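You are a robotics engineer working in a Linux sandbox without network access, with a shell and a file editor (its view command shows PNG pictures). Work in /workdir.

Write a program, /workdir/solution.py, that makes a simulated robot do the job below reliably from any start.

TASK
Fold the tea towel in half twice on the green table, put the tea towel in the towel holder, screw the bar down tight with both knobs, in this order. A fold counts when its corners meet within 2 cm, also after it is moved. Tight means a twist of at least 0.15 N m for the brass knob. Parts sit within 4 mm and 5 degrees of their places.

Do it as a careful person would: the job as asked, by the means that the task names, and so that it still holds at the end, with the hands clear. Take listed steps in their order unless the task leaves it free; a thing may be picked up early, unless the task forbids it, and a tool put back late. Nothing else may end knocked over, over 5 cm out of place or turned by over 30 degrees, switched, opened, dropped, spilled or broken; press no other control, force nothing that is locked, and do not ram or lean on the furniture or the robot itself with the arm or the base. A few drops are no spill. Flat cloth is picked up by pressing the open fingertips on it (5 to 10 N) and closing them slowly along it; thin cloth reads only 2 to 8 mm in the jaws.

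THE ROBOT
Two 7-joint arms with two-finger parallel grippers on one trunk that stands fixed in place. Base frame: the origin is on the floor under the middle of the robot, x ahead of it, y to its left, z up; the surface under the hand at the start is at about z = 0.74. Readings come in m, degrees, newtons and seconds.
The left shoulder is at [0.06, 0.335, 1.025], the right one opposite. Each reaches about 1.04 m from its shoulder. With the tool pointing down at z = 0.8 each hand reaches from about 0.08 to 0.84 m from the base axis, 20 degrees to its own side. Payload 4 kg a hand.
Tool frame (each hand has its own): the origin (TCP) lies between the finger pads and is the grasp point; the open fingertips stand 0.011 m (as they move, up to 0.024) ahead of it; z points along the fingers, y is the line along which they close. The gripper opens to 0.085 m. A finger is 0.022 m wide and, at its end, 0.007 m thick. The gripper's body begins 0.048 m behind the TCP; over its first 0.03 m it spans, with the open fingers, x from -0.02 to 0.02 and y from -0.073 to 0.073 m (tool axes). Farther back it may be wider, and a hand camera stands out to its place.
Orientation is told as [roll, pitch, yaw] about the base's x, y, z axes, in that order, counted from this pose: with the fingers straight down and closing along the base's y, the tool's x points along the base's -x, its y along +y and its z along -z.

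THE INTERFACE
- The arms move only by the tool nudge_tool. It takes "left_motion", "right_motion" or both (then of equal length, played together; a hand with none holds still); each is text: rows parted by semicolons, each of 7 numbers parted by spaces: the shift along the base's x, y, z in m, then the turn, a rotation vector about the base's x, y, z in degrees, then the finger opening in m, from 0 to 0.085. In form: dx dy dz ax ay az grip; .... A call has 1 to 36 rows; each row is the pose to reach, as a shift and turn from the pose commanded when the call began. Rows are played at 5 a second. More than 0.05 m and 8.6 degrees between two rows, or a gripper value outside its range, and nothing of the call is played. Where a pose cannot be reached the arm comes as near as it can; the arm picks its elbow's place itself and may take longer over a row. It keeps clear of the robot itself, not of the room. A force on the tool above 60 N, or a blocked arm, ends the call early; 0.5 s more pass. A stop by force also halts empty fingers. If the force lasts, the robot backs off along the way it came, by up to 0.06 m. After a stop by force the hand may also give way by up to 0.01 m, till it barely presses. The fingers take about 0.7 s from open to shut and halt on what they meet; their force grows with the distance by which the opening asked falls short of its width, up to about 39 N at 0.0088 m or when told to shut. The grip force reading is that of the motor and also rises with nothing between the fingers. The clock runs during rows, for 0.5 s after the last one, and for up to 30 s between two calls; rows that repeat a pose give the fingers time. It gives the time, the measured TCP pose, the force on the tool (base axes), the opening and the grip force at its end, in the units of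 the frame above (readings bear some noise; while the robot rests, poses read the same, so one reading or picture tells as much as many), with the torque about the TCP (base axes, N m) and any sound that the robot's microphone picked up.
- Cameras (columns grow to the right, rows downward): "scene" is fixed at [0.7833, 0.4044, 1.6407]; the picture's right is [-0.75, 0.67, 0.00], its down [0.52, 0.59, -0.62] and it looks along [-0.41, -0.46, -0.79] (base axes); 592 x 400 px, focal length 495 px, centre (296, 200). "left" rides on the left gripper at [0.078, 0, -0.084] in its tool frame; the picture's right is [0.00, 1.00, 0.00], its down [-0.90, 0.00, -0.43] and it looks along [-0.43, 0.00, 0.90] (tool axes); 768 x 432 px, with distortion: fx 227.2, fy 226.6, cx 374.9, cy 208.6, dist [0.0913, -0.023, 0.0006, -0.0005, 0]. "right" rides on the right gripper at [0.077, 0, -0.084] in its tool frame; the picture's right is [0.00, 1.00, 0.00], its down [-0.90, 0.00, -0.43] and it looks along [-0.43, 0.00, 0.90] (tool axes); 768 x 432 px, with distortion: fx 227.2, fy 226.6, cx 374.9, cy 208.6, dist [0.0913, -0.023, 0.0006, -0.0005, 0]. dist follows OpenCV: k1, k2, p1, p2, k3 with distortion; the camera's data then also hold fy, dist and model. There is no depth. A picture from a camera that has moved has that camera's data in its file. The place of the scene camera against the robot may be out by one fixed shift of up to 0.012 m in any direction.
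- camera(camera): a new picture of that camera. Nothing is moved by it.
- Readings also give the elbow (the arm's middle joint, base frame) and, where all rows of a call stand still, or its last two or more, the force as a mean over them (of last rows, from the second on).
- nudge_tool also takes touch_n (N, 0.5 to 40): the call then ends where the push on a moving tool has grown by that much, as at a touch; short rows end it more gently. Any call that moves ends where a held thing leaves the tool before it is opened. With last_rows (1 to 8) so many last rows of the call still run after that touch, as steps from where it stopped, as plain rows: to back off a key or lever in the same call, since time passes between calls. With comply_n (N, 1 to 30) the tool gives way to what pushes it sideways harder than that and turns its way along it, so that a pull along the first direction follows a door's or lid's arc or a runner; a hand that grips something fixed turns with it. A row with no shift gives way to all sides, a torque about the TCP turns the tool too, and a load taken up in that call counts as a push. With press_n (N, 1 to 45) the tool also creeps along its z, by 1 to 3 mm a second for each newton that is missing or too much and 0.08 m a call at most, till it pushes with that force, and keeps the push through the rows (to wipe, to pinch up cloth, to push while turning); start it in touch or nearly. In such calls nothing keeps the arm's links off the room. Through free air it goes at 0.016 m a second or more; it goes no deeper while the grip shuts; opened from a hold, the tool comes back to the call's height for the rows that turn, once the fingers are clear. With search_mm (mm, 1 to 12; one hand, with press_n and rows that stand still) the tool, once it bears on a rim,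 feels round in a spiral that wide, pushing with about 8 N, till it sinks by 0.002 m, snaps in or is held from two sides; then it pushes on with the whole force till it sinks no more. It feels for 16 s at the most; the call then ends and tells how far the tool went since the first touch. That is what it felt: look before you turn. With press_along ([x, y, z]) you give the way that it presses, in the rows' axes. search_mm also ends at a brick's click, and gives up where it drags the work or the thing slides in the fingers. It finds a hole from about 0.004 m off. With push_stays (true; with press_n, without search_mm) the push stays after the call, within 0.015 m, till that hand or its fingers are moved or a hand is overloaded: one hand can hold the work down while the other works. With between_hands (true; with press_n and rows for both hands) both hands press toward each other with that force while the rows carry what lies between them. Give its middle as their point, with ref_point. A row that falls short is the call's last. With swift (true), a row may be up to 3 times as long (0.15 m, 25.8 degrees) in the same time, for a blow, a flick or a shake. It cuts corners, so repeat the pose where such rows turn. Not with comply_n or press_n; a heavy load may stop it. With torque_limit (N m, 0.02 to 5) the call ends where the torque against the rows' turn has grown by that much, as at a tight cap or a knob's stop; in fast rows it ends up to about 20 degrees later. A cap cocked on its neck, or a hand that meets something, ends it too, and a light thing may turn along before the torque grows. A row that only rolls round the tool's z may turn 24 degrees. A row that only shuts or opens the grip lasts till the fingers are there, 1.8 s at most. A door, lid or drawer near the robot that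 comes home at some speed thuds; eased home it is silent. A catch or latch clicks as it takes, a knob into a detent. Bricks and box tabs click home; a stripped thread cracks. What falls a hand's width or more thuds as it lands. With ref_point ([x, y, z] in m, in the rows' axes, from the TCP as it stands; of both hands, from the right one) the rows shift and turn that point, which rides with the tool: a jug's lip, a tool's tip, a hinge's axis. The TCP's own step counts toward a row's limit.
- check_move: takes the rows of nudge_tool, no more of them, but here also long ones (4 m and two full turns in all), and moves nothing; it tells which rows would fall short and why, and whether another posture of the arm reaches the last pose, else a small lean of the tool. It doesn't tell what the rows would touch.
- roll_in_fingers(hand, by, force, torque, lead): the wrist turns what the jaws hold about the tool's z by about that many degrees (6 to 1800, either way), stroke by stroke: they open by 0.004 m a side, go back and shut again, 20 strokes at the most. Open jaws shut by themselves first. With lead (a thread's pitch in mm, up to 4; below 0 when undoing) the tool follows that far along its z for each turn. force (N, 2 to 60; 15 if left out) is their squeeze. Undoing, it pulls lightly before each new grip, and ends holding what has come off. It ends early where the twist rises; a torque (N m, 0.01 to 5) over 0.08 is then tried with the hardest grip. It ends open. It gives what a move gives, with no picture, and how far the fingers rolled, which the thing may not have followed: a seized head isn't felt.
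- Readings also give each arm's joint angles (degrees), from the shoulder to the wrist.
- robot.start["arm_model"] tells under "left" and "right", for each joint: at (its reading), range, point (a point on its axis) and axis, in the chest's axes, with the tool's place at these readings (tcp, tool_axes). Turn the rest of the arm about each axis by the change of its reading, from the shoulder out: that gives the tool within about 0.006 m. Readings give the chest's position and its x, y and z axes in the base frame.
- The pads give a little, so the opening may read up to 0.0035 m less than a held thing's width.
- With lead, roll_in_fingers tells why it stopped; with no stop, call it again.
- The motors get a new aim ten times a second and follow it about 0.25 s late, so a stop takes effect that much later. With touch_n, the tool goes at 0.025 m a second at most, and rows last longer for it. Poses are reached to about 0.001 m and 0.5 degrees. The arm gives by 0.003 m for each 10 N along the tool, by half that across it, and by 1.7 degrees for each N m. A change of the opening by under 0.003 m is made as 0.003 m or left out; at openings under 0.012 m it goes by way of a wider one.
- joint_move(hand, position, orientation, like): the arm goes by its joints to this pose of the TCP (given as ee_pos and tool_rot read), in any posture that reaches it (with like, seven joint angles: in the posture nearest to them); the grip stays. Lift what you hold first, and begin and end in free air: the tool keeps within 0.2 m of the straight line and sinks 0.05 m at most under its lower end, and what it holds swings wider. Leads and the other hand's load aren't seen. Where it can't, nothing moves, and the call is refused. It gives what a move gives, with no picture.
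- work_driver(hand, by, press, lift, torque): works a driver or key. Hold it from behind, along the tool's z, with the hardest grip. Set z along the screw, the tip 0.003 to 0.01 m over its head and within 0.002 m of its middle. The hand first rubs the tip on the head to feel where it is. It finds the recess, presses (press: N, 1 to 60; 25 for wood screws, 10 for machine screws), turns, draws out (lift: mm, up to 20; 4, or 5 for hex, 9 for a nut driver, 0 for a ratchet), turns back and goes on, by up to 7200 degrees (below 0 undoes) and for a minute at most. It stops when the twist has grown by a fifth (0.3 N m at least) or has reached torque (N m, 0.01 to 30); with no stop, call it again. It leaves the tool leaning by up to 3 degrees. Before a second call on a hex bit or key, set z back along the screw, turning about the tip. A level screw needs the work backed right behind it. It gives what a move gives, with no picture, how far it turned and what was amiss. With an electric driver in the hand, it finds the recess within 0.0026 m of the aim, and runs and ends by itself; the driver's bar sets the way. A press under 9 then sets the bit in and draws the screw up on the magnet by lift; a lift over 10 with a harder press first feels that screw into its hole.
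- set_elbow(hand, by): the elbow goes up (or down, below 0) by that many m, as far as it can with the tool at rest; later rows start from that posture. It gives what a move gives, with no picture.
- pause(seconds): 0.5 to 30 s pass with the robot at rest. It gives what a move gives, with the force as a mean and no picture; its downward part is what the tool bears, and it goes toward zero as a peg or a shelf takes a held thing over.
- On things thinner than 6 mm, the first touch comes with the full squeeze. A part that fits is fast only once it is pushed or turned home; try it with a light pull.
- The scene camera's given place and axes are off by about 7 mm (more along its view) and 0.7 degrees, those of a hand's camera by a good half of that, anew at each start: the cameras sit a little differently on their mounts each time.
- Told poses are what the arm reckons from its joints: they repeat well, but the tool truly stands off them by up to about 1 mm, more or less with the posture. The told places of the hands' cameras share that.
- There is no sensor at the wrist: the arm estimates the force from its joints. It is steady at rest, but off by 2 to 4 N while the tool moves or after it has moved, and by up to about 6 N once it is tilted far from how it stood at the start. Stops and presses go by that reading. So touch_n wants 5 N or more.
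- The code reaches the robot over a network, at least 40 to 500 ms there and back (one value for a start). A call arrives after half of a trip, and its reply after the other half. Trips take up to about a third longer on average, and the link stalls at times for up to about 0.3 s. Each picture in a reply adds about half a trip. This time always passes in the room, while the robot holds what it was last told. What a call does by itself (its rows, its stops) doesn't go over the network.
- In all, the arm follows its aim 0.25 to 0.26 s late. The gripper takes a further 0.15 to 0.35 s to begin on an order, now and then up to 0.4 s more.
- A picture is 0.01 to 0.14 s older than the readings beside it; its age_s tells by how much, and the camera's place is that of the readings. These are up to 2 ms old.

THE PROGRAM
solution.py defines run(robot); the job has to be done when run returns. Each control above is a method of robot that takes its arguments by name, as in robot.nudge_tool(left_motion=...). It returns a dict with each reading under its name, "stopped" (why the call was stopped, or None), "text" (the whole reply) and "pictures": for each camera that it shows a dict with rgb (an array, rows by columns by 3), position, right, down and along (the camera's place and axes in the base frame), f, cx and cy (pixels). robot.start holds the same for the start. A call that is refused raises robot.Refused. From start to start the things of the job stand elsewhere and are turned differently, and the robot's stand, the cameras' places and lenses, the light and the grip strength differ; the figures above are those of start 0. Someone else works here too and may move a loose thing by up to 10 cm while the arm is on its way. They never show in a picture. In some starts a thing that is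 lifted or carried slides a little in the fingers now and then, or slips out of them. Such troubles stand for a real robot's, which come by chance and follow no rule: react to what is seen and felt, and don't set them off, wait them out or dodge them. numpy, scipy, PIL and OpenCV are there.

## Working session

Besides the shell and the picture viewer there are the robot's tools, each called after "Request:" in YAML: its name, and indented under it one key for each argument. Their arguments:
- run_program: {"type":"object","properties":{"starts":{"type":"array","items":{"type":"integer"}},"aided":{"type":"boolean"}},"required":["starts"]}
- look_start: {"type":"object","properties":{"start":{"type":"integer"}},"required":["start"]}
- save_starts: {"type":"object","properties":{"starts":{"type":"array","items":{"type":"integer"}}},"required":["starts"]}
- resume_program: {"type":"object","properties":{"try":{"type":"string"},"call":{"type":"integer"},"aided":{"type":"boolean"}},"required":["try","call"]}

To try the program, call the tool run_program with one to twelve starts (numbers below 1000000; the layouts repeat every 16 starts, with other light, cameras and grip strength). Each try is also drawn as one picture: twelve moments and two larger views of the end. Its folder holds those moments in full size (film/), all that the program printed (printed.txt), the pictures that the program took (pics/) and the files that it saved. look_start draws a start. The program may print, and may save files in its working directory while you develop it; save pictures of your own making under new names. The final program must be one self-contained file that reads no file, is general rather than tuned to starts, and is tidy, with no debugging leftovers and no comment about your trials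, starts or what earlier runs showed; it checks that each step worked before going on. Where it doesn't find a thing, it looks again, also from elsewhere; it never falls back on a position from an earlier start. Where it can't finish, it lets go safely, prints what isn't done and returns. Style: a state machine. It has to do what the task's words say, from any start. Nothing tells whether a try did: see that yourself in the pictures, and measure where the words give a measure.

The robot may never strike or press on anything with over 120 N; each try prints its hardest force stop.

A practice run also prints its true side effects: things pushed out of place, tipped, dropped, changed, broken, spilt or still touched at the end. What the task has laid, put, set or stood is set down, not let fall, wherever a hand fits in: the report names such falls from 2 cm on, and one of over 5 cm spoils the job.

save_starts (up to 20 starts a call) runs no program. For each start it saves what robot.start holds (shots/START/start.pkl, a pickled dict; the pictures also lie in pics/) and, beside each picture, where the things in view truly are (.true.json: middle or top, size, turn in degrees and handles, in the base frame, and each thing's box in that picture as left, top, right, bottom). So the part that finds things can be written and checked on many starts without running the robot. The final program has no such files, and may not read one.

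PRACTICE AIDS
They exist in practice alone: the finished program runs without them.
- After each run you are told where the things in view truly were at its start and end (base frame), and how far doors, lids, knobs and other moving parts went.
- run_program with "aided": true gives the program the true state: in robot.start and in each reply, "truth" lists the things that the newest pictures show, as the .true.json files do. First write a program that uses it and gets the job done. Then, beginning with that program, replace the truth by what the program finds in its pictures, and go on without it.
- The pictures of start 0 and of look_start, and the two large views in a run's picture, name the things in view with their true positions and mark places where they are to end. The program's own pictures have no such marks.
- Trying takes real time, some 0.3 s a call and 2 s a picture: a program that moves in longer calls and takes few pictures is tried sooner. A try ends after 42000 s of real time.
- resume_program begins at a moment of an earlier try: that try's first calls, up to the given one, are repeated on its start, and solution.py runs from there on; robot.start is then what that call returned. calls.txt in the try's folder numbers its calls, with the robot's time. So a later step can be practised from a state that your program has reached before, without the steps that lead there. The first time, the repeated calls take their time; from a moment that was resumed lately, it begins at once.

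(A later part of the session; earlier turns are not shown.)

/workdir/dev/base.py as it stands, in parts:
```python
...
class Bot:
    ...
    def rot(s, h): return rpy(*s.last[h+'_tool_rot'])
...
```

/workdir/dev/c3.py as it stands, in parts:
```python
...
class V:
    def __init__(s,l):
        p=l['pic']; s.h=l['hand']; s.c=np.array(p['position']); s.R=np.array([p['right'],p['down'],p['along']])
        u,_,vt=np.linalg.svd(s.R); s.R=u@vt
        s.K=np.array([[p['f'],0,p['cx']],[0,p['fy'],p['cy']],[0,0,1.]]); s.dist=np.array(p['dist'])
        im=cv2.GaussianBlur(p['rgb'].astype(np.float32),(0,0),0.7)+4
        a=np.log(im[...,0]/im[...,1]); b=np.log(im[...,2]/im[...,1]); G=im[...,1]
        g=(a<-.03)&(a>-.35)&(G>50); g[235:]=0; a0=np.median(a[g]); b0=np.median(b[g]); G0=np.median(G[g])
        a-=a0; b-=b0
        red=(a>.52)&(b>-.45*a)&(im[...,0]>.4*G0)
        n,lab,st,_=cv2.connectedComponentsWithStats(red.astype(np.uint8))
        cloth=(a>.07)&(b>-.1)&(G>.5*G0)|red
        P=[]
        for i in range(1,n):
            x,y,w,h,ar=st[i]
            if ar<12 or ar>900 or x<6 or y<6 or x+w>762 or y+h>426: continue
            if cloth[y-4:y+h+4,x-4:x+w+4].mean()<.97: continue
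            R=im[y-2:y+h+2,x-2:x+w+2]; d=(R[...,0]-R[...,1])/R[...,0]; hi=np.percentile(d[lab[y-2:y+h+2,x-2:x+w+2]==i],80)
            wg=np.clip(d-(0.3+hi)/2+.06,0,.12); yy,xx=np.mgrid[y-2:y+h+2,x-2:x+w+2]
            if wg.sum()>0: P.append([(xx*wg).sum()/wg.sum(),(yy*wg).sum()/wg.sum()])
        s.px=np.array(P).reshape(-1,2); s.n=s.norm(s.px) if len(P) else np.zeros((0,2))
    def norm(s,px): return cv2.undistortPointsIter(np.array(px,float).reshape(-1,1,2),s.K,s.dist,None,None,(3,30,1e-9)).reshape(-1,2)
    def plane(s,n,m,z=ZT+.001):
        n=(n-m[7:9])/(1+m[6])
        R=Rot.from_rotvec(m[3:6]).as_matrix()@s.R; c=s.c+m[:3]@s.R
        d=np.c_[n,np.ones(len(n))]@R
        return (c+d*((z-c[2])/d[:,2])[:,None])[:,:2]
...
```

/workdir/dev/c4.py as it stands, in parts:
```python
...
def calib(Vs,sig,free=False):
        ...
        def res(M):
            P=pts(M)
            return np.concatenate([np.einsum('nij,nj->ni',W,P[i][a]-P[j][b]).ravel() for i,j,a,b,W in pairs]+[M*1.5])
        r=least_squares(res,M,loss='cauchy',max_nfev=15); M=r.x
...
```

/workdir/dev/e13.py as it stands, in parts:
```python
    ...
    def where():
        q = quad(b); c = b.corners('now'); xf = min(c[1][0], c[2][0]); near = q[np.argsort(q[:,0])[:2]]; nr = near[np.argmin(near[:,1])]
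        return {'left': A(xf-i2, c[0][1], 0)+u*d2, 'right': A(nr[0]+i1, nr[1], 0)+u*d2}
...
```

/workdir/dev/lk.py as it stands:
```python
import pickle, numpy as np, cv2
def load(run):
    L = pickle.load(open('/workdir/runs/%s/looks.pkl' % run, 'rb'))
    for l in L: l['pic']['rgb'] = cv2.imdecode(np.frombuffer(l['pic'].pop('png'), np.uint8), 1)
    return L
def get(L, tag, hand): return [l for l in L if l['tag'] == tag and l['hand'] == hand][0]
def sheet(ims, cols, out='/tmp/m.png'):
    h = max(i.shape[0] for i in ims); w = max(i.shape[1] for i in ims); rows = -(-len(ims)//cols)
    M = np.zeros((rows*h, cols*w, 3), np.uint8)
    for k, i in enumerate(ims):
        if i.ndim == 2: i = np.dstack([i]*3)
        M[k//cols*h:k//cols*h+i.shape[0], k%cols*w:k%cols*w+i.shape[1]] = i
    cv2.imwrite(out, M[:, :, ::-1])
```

View /tmp/m.png

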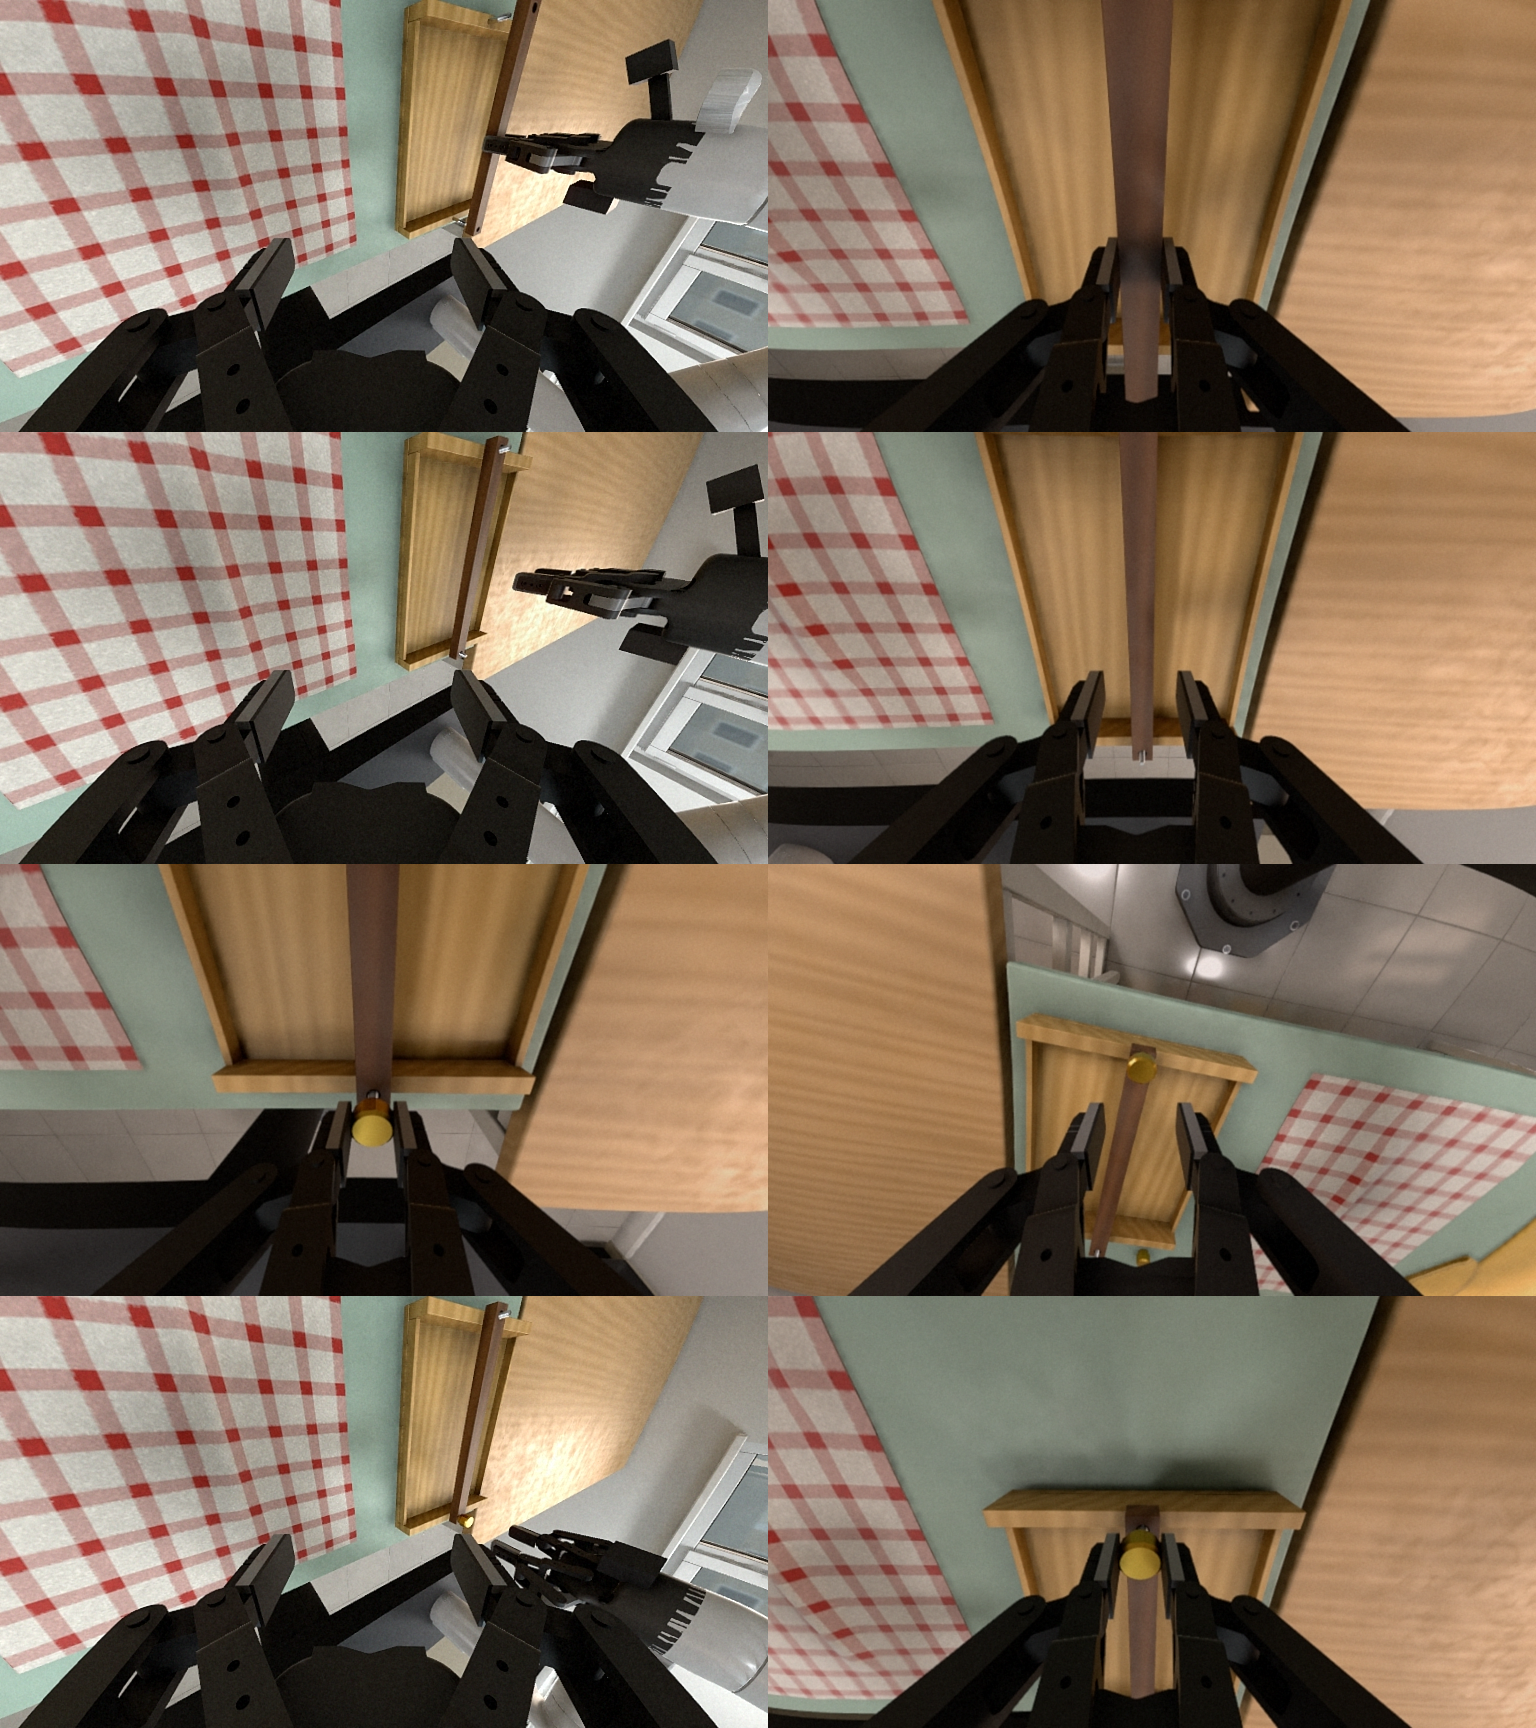

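```bash
cd /workdir; cat > src/a_head.py <<'E'
"""Fold the tea towel twice, put it in the holder and screw the bar down with both knobs."""
import cv2
import numpy as np
from scipy import ndimage
from scipy.optimize import least_squares
from scipy.spatial import cKDTree
from scipy.spatial.transform import Rotation
from scipy.stats import theilslopes

LEFT, RIGHT = 'left', 'right'
HANDS = (LEFT, RIGHT)
SIDE = {LEFT: 1, RIGHT: -1}
AHEAD, LEFTWARD, UP = np.eye(3)
TOOL_DOWN = np.diag([-1.0, 1.0, -1.0])
WIDE = 0.085                # full opening of the jaws
TIP = 0.024                 # the shut fingertips stand this far ahead of the TCP
TABLE = 0.74

# The make of the parts, in m; heights count from the table.
HOLDER_LENGTH, HOLDER_WIDTH = 0.298, 0.218
TRAY_LENGTH, TRAY_WIDTH = 0.270, 0.206
TRAY_FLOOR, END_WALL, STUD_TOP = 0.008, 0.038, 0.065
STUD_SPAN = 0.284
BAR_LENGTH, BAR_WIDTH, BAR_HEIGHT = 0.306, 0.022, 0.016
KNOB_WIDTH, KNOB_HEIGHT = 0.024, 0.018
THREAD_LEAD_MM = 1.0


class Trouble(Exception):
    """A step did not go as meant; the job looks again and goes on from what it sees."""


class GiveUp(Exception):
    """The job cannot be finished."""


# ---------------------------------------------------------------- geometry

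def unit(vector):
    return np.asarray(vector, float) / np.linalg.norm(vector)


def level(point, z=0.0):
    """The point with its height replaced."""
    return np.array([point[0], point[1], z], float)


def distance(a, b):
    """Distance seen from above."""
    return float(np.hypot(a[0] - b[0], a[1] - b[1]))


def left_of(direction):
    return np.cross(UP, direction)


def heading(direction):
    return float(np.degrees(np.arctan2(direction[1], direction[0])))


def turn(axis, degrees):
    return Rotation.from_rotvec(unit(axis) * degrees, degrees=True).as_matrix()


def facing(direction):
    """Fingers down, closing across this direction, with the camera on that side."""
    return turn(UP, 180 + heading(direction)) @ TOOL_DOWN


def lean(rot, toward, degrees):
    """The orientation with the wrist leaning toward a level direction."""
    return turn(left_of(toward), degrees) @ rot


def reach(gap):
    """How far the fingertips stand ahead of the TCP at this opening."""
    return 0.0571 * np.sqrt(1 - ((gap / 2 - 0.0049) / 0.0571) ** 2) - 0.0329


def shares(count):
    """Equal steps from just after 0 up to 1."""
    return np.arange(1, count + 1) / count


def disc(radius):
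    size = 2 * int(round(radius)) + 1
    return cv2.getStructuringElement(cv2.MORPH_ELLIPSE, (size, size))


def morph(mask, operation, radius):
    return cv2.morphologyEx(mask.astype(np.uint8), operation, disc(radius)) > 0

E
cat > src/b_vis.py <<'E'

# ---------------------------------------------------------------- pictures

def hand_hulls(pos, rot, gap):
    """Corner points of convex pieces that together cover a hand."""
    def piece(*slices):
        return pos + np.array([[x, y, z] for xs, ys, z in slices for x in xs for y in ys]) @ rot.T

    tip, half = reach(gap), gap / 2
    pieces = [piece(((-0.04, 0.04), (-0.05, 0.05), -0.06), ((-0.05, 0.05), (-0.05, 0.05), -0.3))]
    for s in (-1, 1):
        heel = ((-0.018, 0.018), (s * (half - 0.004), s * (half + 0.024)), tip - 0.04)
        pieces.append(piece(((-0.014, 0.014), (s * (half - 0.003), s * (half + 0.011)), tip + 0.003), heel))
        pieces.append(piece(heel, ((-0.024, 0.024), (s * 0.005, s * 0.075), -0.075)))
    return pieces


class Lens:
    """What is learnt about a hand camera: the error of its mount, and the table's colour in it."""
    SPREAD = np.array([0.003, 0.003, 0.007, 0.005, 0.005, 0.005, 0.01, 0.005, 0.005])

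    def __init__(self):
        self.error = np.zeros(9)        # shift, turn, scale, centre
        self.table = None


class View:
    """A picture as redness, blueness and lightness, each counted from the table's."""

    def __init__(self, picture, lens, hulls):
        self.lens, self.hulls = lens, hulls
        self.told_place = np.array(picture['position'], float)
        self.told_axes = Rotation.from_matrix([picture['right'], picture['down'], picture['along']]).as_matrix()
        self.matrix = np.array([[picture['f'], 0, picture['cx']], [0, picture['fy'], picture['cy']], [0, 0, 1]])
        self.dist = np.array(picture['dist'], float)
        logs = np.log(cv2.GaussianBlur(picture['rgb'].astype(np.float32), (0, 0), 0.6) + 4)
        colour = np.dstack([logs[..., 0] - logs[..., 1], logs[..., 2] - logs[..., 1], logs[..., 1]])
        if lens.table is None:
            lit = colour[:len(colour) // 2].reshape(-1, 3)
            lit = lit[lit[:, 2] > np.percentile(lit[:, 2], 80) - 0.7]
            lens.table = np.median(lit[lit[:, 0] < np.percentile(lit[:, 0], 4) + 0.07], axis=0)
        self.colour = colour - lens.table

    @property
    def place(self):
        return self.told_place + self.lens.error[:3] @ self.told_axes

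    @property
    def axes(self):
        return Rotation.from_rotvec(self.lens.error[3:6]).as_matrix() @ self.told_axes

    def pixels(self, points):
        """Where points show in the picture; far outside it for those that do not."""
        local = ((points - self.place) @ self.axes.T).astype(np.float32)
        scale = (1 + self.lens.error[6]) / np.maximum(local[..., 2], 1e-3)
        x = local[..., 0] * scale + self.lens.error[7]
        y = local[..., 1] * scale + self.lens.error[8]
        k1, k2, p1, p2, _ = self.dist
        r2 = x * x + y * y
        radial = 1 + r2 * (k1 + r2 * k2)
        u = (x * radial + 2 * p1 * x * y + p2 * (r2 + 2 * x * x)) * self.matrix[0, 0] + self.matrix[0, 2]
        v = (y * radial + 2 * p2 * x * y + p1 * (r2 + 2 * y * y)) * self.matrix[1, 1] + self.matrix[1, 2]
        return np.where(r2 < 2.6, u, -100).astype(np.float32), v.astype(np.float32)

    def undistorted(self, pixels):
        return cv2.undistortPoints(np.reshape(pixels, (-1, 1, 2)), self.matrix, self.dist).reshape(-1, 2)

    def on_plane(self, undistorted, z):
        """Where these rays meet a level plane."""
        flat = (undistorted - self.lens.error[7:9]) / (1 + self.lens.error[6])
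        rays = np.column_stack([flat, np.ones(len(flat))]) @ self.axes
        return self.place + rays * ((z - self.place[2]) / rays[:, 2:])

    def red_checks(self):
        """Rays through the middles of the towel's whole dark red checks."""
        red, blue, light = np.moveaxis(self.colour, 2, 0)
        dark_red = (red > 0.52) & (blue > -0.45 * red) & (light + red > -0.9)
        cloth = dark_red | ((red > 0.07) & (blue > -0.1) & (light > -0.7))
        labels, _ = ndimage.label(dark_red)
        found = []
        for number, (rows, columns) in enumerate(ndimage.find_objects(labels), 1):
            box = np.s_[rows.start - 3:rows.stop + 3, columns.start - 3:columns.stop + 3]
            blob = labels[box] == number
            whole = blob.shape == (rows.stop - rows.start + 6, columns.stop - columns.start + 6)
            if whole and 12 <= blob.sum() <= 900 and cloth[box].mean() > 0.97:
                depth = 1 - np.exp(-red[box])
                weight = np.clip(depth - (0.3 + np.percentile(depth[blob], 80)) / 2 + 0.06, 0, 0.12)
                row, column = ndimage.center_of_mass(weight)
                found.append([columns.start - 3 + column, rows.start - 3 + row])
        return self.undistorted(np.array(found)) if found else np.zeros((0, 2))


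def calibrate(views, lenses):
    """Fit the errors of the camera mounts so that all views put the red checks in the same places.

    Returns whether they now agree."""
    rays = [view.red_checks() for view in views]

    def checks(errors):
        for lens, error in zip(lenses, errors.reshape(-1, 9)):
            lens.error = error * Lens.SPREAD
        return [view.on_plane(ray, TABLE + 0.001)[:, :2] for view, ray in zip(views, rays)]

    def misfit(errors, pairs):
        spots = checks(errors)
        return np.concatenate([np.einsum('nij,nj->ni', weight, spots[i][a] - spots[j][b]).ravel()
                               for i, j, a, b, weight in pairs] + [1.5 * errors])

    errors = np.zeros(9 * len(lenses))
    for gate, noise in ((0.018, 0.003), (0.007, 0.0008), (0.005, 0.0003)):
        spots, pairs = checks(errors), []
        for i, j in zip(*np.triu_indices(len(views), 1)):
            gaps, nearest = cKDTree(spots[j]).query(spots[i])
            mine = np.flatnonzero(gaps < gate)
            if len(mine) > 3:
                # A wrinkle's height moves a check along the parallax only, so that way counts less.
                slant = [(spots[i][mine] - v.place[:2]) / (v.place[2] - TABLE) for v in (views[i], views[j])]
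                size = np.linalg.norm(slant[0] - slant[1], axis=1, keepdims=True) + 1e-9
                way = (slant[0] - slant[1]) / size
                weight = np.stack([way / np.hypot(noise, 0.0008 * size), way[:, ::-1] * [1, -1] / noise], 1)
                pairs.append((i, j, mine, nearest[mine], weight))
        if len(pairs) < len(views):
            checks(0 * errors)
            return False
        fit = least_squares(misfit, errors, args=(pairs,), loss='cauchy', max_nfev=12)
        errors = fit.x
    checks(errors)
    return np.percentile(np.abs(fit.fun[1:-len(errors):2]), 70) * noise < 0.0008


class Map:
    """Views laid together on a level plane; rows run along `forward`, columns along `across`."""

    def __init__(self, views, centre, half, forward=AHEAD, across=None, step=0.001):
        self.step = step
        self.frame = np.array([forward, left_of(forward) if across is None else across])
        self.origin = centre - np.asarray(half) @ self.frame
        shape = np.round(2 * np.asarray(half) / step).astype(int) + 1
        grid = self.place(np.moveaxis(np.indices(shape), 0, 2))
        colour = np.zeros((*shape, 3), np.float32)
        slant = np.full(shape, np.inf)
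        for view in views:
            u, v = view.pixels(grid)
            rows, columns = view.colour.shape[:2]
            shown = (u > 1) & (u < columns - 2) & (v > 1) & (v < rows - 2) & ~self.hidden(view, shape)
            own = np.hypot(grid[..., 0] - view.place[0], grid[..., 1] - view.place[1]) + 0.3 * view.place[2]
            better = shown & (own < slant)
            colour[better] = cv2.remap(view.colour, u, v, cv2.INTER_LINEAR)[better]
            slant[better] = own[better]
        self.seen = np.isfinite(slant)
        self.red, self.blue, self.light = np.moveaxis(colour, 2, 0)

    def place(self, cells):
        return self.origin + (np.asarray(cells, float) * self.step) @ self.frame

    def cells(self, points):
        return (points - self.origin) @ self.frame.T / self.step

    def fill(self, mask, points):
        corners = np.clip(self.cells(points)[:, ::-1], -20000, 20000).astype(np.int32)
        cv2.fillConvexPoly(mask, cv2.convexHull(corners), 1)

    def hidden(self, view, shape):
        """The part of the plane that the hands hide from this view."""
        mask, eye = np.zeros(shape, np.uint8), view.place
        for hull in view.hulls:
            drop = np.maximum(eye[2] - hull[:, 2:], 0.01)
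            self.fill(mask, eye + (hull - eye) * (eye[2] - self.origin[2]) / drop)
        return mask > 0

    def morph(self, mask, operation, radius):
        return morph(mask, operation, radius / self.step)

    def mean_near(self, values, mask, radius):
        """The values' mean over the masked cells around each cell."""
        size = (2 * int(radius / self.step) + 1,) * 2
        weight = cv2.blur(mask.astype(np.float32), size)
        return cv2.blur(np.where(mask, values, 0).astype(np.float32), size) / np.maximum(weight, 1e-6)

    def green(self):
        return self.seen & (self.red < 0.08) & (self.blue > -0.3) & (self.light > -1.6)

    def brass(self):
        return self.seen & (self.red > 0.15) & (self.blue < -0.62) & (self.light > -1.6)

    def cloth(self):
        """The checked towel: white squares near red checks, and the stripes around them."""
        dark_red = self.seen & (self.red > 0.55) & (self.blue > -0.3 * self.red) & (self.light + self.red > -1.0)
        white = self.seen & (self.red > 0.08) & (self.red < 0.26) & (self.blue > -0.11) & (self.light > -0.75)
        white = self.morph(white, cv2.MORPH_OPEN, 0.003)
        white &= ndimage.distance_transform_edt(~self.morph(dark_red, cv2.MORPH_OPEN, 0.002)) * self.step < 0.045
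        core = self.morph(white, cv2.MORPH_CLOSE, 0.012)
        tint = self.blue - self.mean_near(self.blue, white, 0.03)
        shade = self.light + self.red - self.mean_near(self.light + self.red, white, 0.03)
        alike = (self.red > 0.08) & (tint > -0.06 - 0.25 * np.maximum(self.red - 0.4, 0)) & (shade > -0.75)
        near = ndimage.distance_transform_edt(~core) * self.step < 0.024
        mask = self.morph(core | (self.seen & near & alike), cv2.MORPH_CLOSE, 0.002)
        return ndimage.binary_fill_holes(self.morph(mask, cv2.MORPH_OPEN, 0.002))


# ---------------------------------------------------------------- the towel

class Outline:
    """The rim of the towel as far as the views show it."""

    def __init__(self, views, centre, half, forward=AHEAD):
        plan = Map(views, centre, half, forward)
        labels, count = ndimage.label(plan.cloth())
        sizes = np.bincount(labels.ravel(), minlength=2)[1:]
        if sizes.max() * plan.step ** 2 < 0.004:
            raise Trouble('the towel is not in view')
        self.plan, self.mask = plan, labels == 1 + sizes.argmax()
        self.area = sizes.max() * plan.step ** 2
        rim = self.mask & ~ndimage.binary_erosion(self.mask)
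        clear = ndimage.binary_erosion(plan.seen, iterations=4)
        self.points, self.clear = plan.place(np.argwhere(rim)), clear[rim]

    def profile(self, near, outward, start, end):
        """The outermost rim points in strips along an edge, as (along, outward) from a point."""
        along, out = (self.points - near) @ left_of(outward), (self.points - near) @ outward
        found = []
        for low in np.arange(min(start, end), max(start, end), 0.003):
            strip = np.flatnonzero((along >= low) & (along < low + 0.003) & (np.abs(out) < 0.05))
            if len(strip) and self.clear[strip[out[strip].argmax()]]:
                outer = strip[out[strip] > out[strip].max() - 0.002]
                found.append([along[outer].mean(), out[outer].mean() + self.plan.step / 2])
        if len(found) < max(4, abs(end - start) / 0.003 / 3):
            raise Trouble('an edge of the towel is hidden')
        return np.array(found)

    def edge(self, near, outward, start=-0.012, end=0.012):
        """The point of an edge that lies outward or inward of a point, and the edge's outward direction."""
        along, out = self.profile(near, outward, start, end).T
        slope = theilslopes(out, along)[0]
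        return near + outward * np.median(out - slope * along), unit(outward - slope * left_of(outward))

    def corner(self, one, other):
        """The corner between the edges that face these two ways."""
        best = (self.points @ (one + other)).argmax()
        if not self.clear[best]:
            raise Trouble('a corner of the towel is hidden')
        rough, normals, offsets = self.points[best], [UP], [self.points[best][2]]
        for outward, beside in ((one, other), (other, one)):
            inward = -np.sign(beside @ left_of(outward))
            point, normal = self.edge(rough, outward, 0.005 * inward, 0.055 * inward)
            normals.append(normal)
            offsets.append(normal @ point)
        return np.linalg.solve(normals, offsets)

    def forward(self):
        """The direction of those edges that run most nearly away from the robot."""
        angle = cv2.minAreaRect((1000 * self.points[:, :2]).astype(np.float32))[2]
        return turn(UP, (angle + 45) % 90 - 45) @ AHEAD


class Towel:
    """The outer corners of the towel as it lies, flat or folded."""

    def __init__(self, outline):
        self.outline = outline
        forward = outline.forward()
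        self.near = {hand: outline.corner(-forward, SIDE[hand] * left_of(forward)) for hand in HANDS}
        self.far = {hand: outline.corner(forward, SIDE[hand] * left_of(forward)) for hand in HANDS}
        along = sum(self.far[hand] - self.near[hand] for hand in HANDS) / 2
        self.forward, self.length = unit(along), np.linalg.norm(along)
        self.left = left_of(self.forward)
        self.width = sum(ends[LEFT] - ends[RIGHT] for ends in (self.near, self.far)) @ self.left / 2
        self.centre = np.mean([*self.near.values(), *self.far.values()], axis=0)


PATCH = 0.046               # the side of the piece of pattern by which a corner is known


def stripes(views, corner, lengthwise, crosswise, start, end):
    """The redness of the cloth from a corner inward."""
    middle, half = (start + end) / 2, (end - start) / 2
    plan = Map(views, corner + middle * (lengthwise + crosswise), (half, half), lengthwise, crosswise)
    return np.clip(plan.red, 0.12, 0.6)


def top_corner(views, patch, outer, lengthwise, crosswise):
    """Where the top layer's own corner lies, by the pattern seen at that corner of the flat towel."""
    start, peaks = -0.008, []
    for angle in range(-15, 16, 3):
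        axes = turn(UP, angle) @ lengthwise, turn(UP, angle) @ crosswise
        score = cv2.matchTemplate(stripes(views, outer, *axes, start, 0.1), patch, cv2.TM_CCOEFF_NORMED)
        for cell in np.argwhere((score == ndimage.maximum_filter(score, 15)) & (score > 0.4)):
            peaks.append((score[tuple(cell)], outer + (start - 0.002 + 0.001 * cell) @ np.array(axes)))
    if not peaks:
        raise Trouble('the top corner of the towel cannot be made out')
    # The pattern repeats, so of the good matches the outermost is the corner.
    good = [peak for peak in peaks if peak[0] > 0.8 * max(score for score, _ in peaks)]
    outermost = min(good, key=lambda peak: (peak[1] - outer) @ (lengthwise + crosswise))[1]
    return max((peak for peak in good if distance(peak[1], outermost) < 0.015), key=lambda peak: peak[0])[1]

E
cat > dev/off.py <<'E'
import sys, time; sys.path.insert(0,'/workdir/dev')
from lk import load, get, sheet
for f in ('a_head','b_vis','c_parts'):
    try: exec(open('/workdir/src/%s.py'%f).read())
    except FileNotFoundError: pass
np.set_printoptions(precision=1,suppress=True,linewidth=200)
def views(L, lenses, tags, hands=HANDS):
    out=[]
    for l in L:
        if l['tag'] in tags and l['hand'] in hands:
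            v=View(l['pic'], lenses[l['hand']], [p for h in HANDS for p in hand_hulls(l['pos'][h], l['rot'][h], l['gap'][h])]); v.l=l; out.append(v)
    return out
def setup(s):
    L=load('012_start%d'%s); lenses={h:Lens() for h in HANDS}
    views(L,lenses,('survey1',)); t=time.time()
    ok=calibrate(views(L,lenses,('start','survey0','survey1','pre1')), list(lenses.values()))
    return L,lenses,ok
def true(v,name): return [t for t in v.l['truth'] if t['name']==name]
def show(plan, mask=None, pts=(), k=1):
    G=np.exp(plan.light)*130; im=np.dstack([G*np.exp(plan.red-.1),G,G*np.exp(plan.blue-.05)])*plan.seen[...,None]
    im=np.clip(im,0,255).astype(np.uint8)
    if mask is not None: im[mask&~ndimage.binary_erosion(mask)]=(0,0,255)
    im=cv2.resize(im,None,fx=k,fy=k,interpolation=cv2.INTER_NEAREST)
    for i,p in enumerate(pts):
        c=(plan.cells(np.array(p))+.5)*k; cv2.drawMarker(im,(int(c[1]),int(c[0])),[(255,255,0),(0,255,255),(255,0,255),(0,255,0)][i%4],0,7)
    return im[::-1,::-1]
E
cat > dev/t1.py <<'E'
from off import *
ims=[]
for s in range(12):
    L,lenses,ok=setup(s); print(s,ok,[lenses[h].table.round(2).tolist() for h in HANDS])
    vs=views(L,lenses,('survey0','survey1')); t=time.time()
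    try:
        o=Outline(vs,np.array([.6,.08,.741]),(.3,.3)); ims.append(show(o.plan,o.mask)[::2,::2]); T=Towel(o); oc=np.array(true(vs[0],'tea towel')[0]['own_corners'])
        print('  flat',1000*(np.array([T.far[RIGHT],T.far[LEFT],T.near[LEFT],T.near[RIGHT]])-oc)[:,:2].ravel(), '%.2fs'%(time.time()-t))
    except Trouble as e: print('  flat',e)
    for tag in ('pre1','top1','fold1','top2'):
        for v in views(L,lenses,(tag,)):
            h=v.l['hand']; oc=np.array(true(v,'tea towel')[0]['own_corners'])
            k={'pre1':{LEFT:2,RIGHT:3},'top1':{LEFT:1,RIGHT:0},'fold1':{LEFT:1,RIGHT:0},'top2':{LEFT:1}}[tag].get(h)
            if k is None: continue
            try:
                o=Outline([v],level(oc[k],.741),(.13,.13)); c=o.corner(AHEAD*(-1 if tag=='pre1' else 1),LEFTWARD*SIDE[h]); print('  ',tag,h[0],1000*(c-oc[k])[:2],end='')
            except Trouble as e: print('  ',tag,h,e,end='')
    print()
sheet(ims,6)
E
cd dev; python3 t1.py
```

```text
0 True [[-0.12999999523162842, -0.07999999821186066, 5.190000057220459], [-0.05999999865889549, -0.10999999940395355, 4.920000076293945]]
  flat [ 0.4 -3.5  2.5  1.2 -0.7  1.5 -2.5 -6. ] 0.50s
   pre1 l [0.5 0.5]   pre1 r [-2.2 -0.5]   top1 l [0.5 1.5]   top1 r [ 1.4 -3.5]   fold1 l [4.3 1.3]   fold1 r [ 0.5 -1.8]   top2 l [4.7 1.6]
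1 True [[-0.09000000357627869, -0.10000000149011612, 5.159999847412109], [-0.10999999940395355, -0.07999999821186066, 5.019999980926514]]
  flat [-2.9 -2.5 -2.5 -2.5  0.5 -0.5 -1.2 -1.6] 0.38s
   pre1 l [ 0.5 -1.5]   pre1 r [-0.6 -1.7]   top1 l [-1.5 -0.5]   top1 r [-1.2 -2.5]   fold1 l [ 3.2 -0.8]   fold1 r [-0.2 -2.9]   top2 l [ 4.  -2.2]
2 True [[-0.14000000059604645, -0.07999999821186066, 5.230000019073486], [-0.10999999940395355, -0.09000000357627869, 5.03000020980835]]
  flat [ 0.9 -3.1  0.7 -0.2 -0.5  2.2 -2.2 -1.5] 0.42s
   pre1 l [0.5 0.5]   pre1 r [-0.5 -3. ]   top1 l [1.5 0.5]   top1 r [ 1.5 -2.8]   fold1 l [3.4 0.5]   fold1 r [ 1.5 -1.3]   top2 l [3.5 1.8]
3 True [[-0.11999999731779099, -0.07999999821186066, 4.949999809265137], [-0.11999999731779099, -0.09000000357627869, 4.889999866485596]]
  flat [ 1.5 -1.5  0.5  2.2 -0.5  1.5 -0.5 -2.2] 0.45s
   pre1 l [0.1 0.8]   pre1 r [ 0.3 -0.8]   top1 l [0.5 2.5]   top1 r [ 2.  -0.2]   fold1 l [2.5 2.5]   fold1 r [ 0.2 -0.3]   top2 l [1.5 1.7]
4 True [[-0.09000000357627869, -0.09000000357627869, 5.369999885559082], [-0.07000000029802322, -0.11999999731779099, 5.110000133514404]]
  flat [ 0.2 -2.5  1.5 -0.5  2.6 -0.5 -0.2 -1.5] 0.46s
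   pre1 l [ 1.5 -0.5]   pre1 r [ 0.5 -1.5]   top1 l [ 0.5 -0.2]   top1 r [ 1.5 -1.7]   fold1 l [ 5.4 -0.6]   fold1 r [ 2.2 -1.5]   top2 l [ 4.2 -0.2]
5 True [[-0.15000000596046448, -0.12999999523162842, 5.099999904632568], [-0.17000000178813934, -0.12999999523162842, 4.960000038146973]]
  flat [ 0.6 -2.5 -1.5 -1.  -0.2 -0.5 -2.8 -1.1] 0.49s
   pre1 l [ 0.3 -0.5]   pre1 r [-1.2 -0.5]   top1 l [-0.5  0.5]   top1 r [-0.1 -2.9]   fold1 l [ 3.5 -0.9]   fold1 r [ 0.7 -0.4]   top2 l [ 2.4 -1. ]
6 True [[-0.20000000298023224, -0.05000000074505806, 5.070000171661377], [-0.17000000178813934, -0.05000000074505806, 4.820000171661377]]
  flat [ 1.9 -2.8  2.5  1.5 -0.5  3.6 -3.2 -2.7] 0.49s
   pre1 l [0.5 2.5]   pre1 r [-2.5 -1.5]   top1 l [0.8 2.5]   top1 r [ 2.7 -3.5]   fold1 l [3.5 1.5]   fold1 r [ 2.4 -1.5]   top2 l [5.9 3.8]
7 True [[-0.07000000029802322, -0.1599999964237213, 5.03000020980835], [-0.10999999940395355, -0.10999999940395355, 4.920000076293945]]
  flat [-2.8 -1.5 -2.5 -1.5 -0.5 -0.5 -0.6 -0.5] 0.44s
   pre1 l [-0.5 -1.2]   pre1 r [-0.9 -0.5]   top1 l [-2.5 -0.5]   top1 r [-3.5 -0.4]   fold1 l [ 2.5 -0.5]   fold1 r [0.5 0.1]   top2 l [ 2.2 -1.2]
8 True [[-0.11999999731779099, -0.05999999865889549, 4.940000057220459], [-0.10999999940395355, -0.05999999865889549, 4.960000038146973]]
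  flat [ 0.8 -1.5 -1.7  1.5 -1.3  0.5 -0.5 -3.3] 0.42s
   pre1 l [-1.5  0.5]   pre1 r [ 0.7 -1.8]   top1 l [-0.5  2.1]   top1 r [2. 0.]   fold1 l [1.5 1.1]   fold1 r [ 1.5 -1.5]   top2 l [1.5 1.6]
9 True [[-0.17000000178813934, -0.019999999552965164, 5.119999885559082], [-0.15000000596046448, -0.03999999910593033, 5.090000152587891]]
  flat [ 1.4 -0.3 -1.5  2.7 -1.5  0.5 -1.1 -1.8] 0.41s
   pre1 l [-1.5  0.5]   pre1 r [ 0.5 -0.8]   top1 l [-1.5  2.5]   top1 r [2.8 0.5]   fold1 l [2.5 0.3]   fold1 r [ 2.5 -0.8]   top2 l [0.5 1.5]
10 True [[-0.14000000059604645, -0.10999999940395355, 4.929999828338623], [-0.11999999731779099, -0.10999999940395355, 4.840000152587891]]
  flat [ 1.1 -3.9  0.3 -0.5 -0.5  1.5 -1.2 -0.5] 0.46s
   pre1 l [0.5 0.5]   pre1 r [-1.5 -0.5]   top1 l [1.8 0.8]   top1 r [ 0.5 -3.7]   fold1 l [5.  1.5]   fold1 r [ 1.5 -3.4]   top2 l [5.4 0.7]
11 True [[-0.11999999731779099, -0.12999999523162842, 5.150000095367432], [-0.10999999940395355, -0.11999999731779099, 5.110000133514404]]
  flat [-1.9 -1.5 -0.7 -0.5  1.7  0.5  0.8 -0.5] 0.45s
   pre1 l [0.5 0.5]   pre1 r [-0.5 -1.5]   top1 l [0.5 1.1]   top1 r [ 0.5 -0.6]   fold1 l [4.8 0.1]   fold1 r [ 1.1 -2.7]   top2 l [ 4.8 -1. ]
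```

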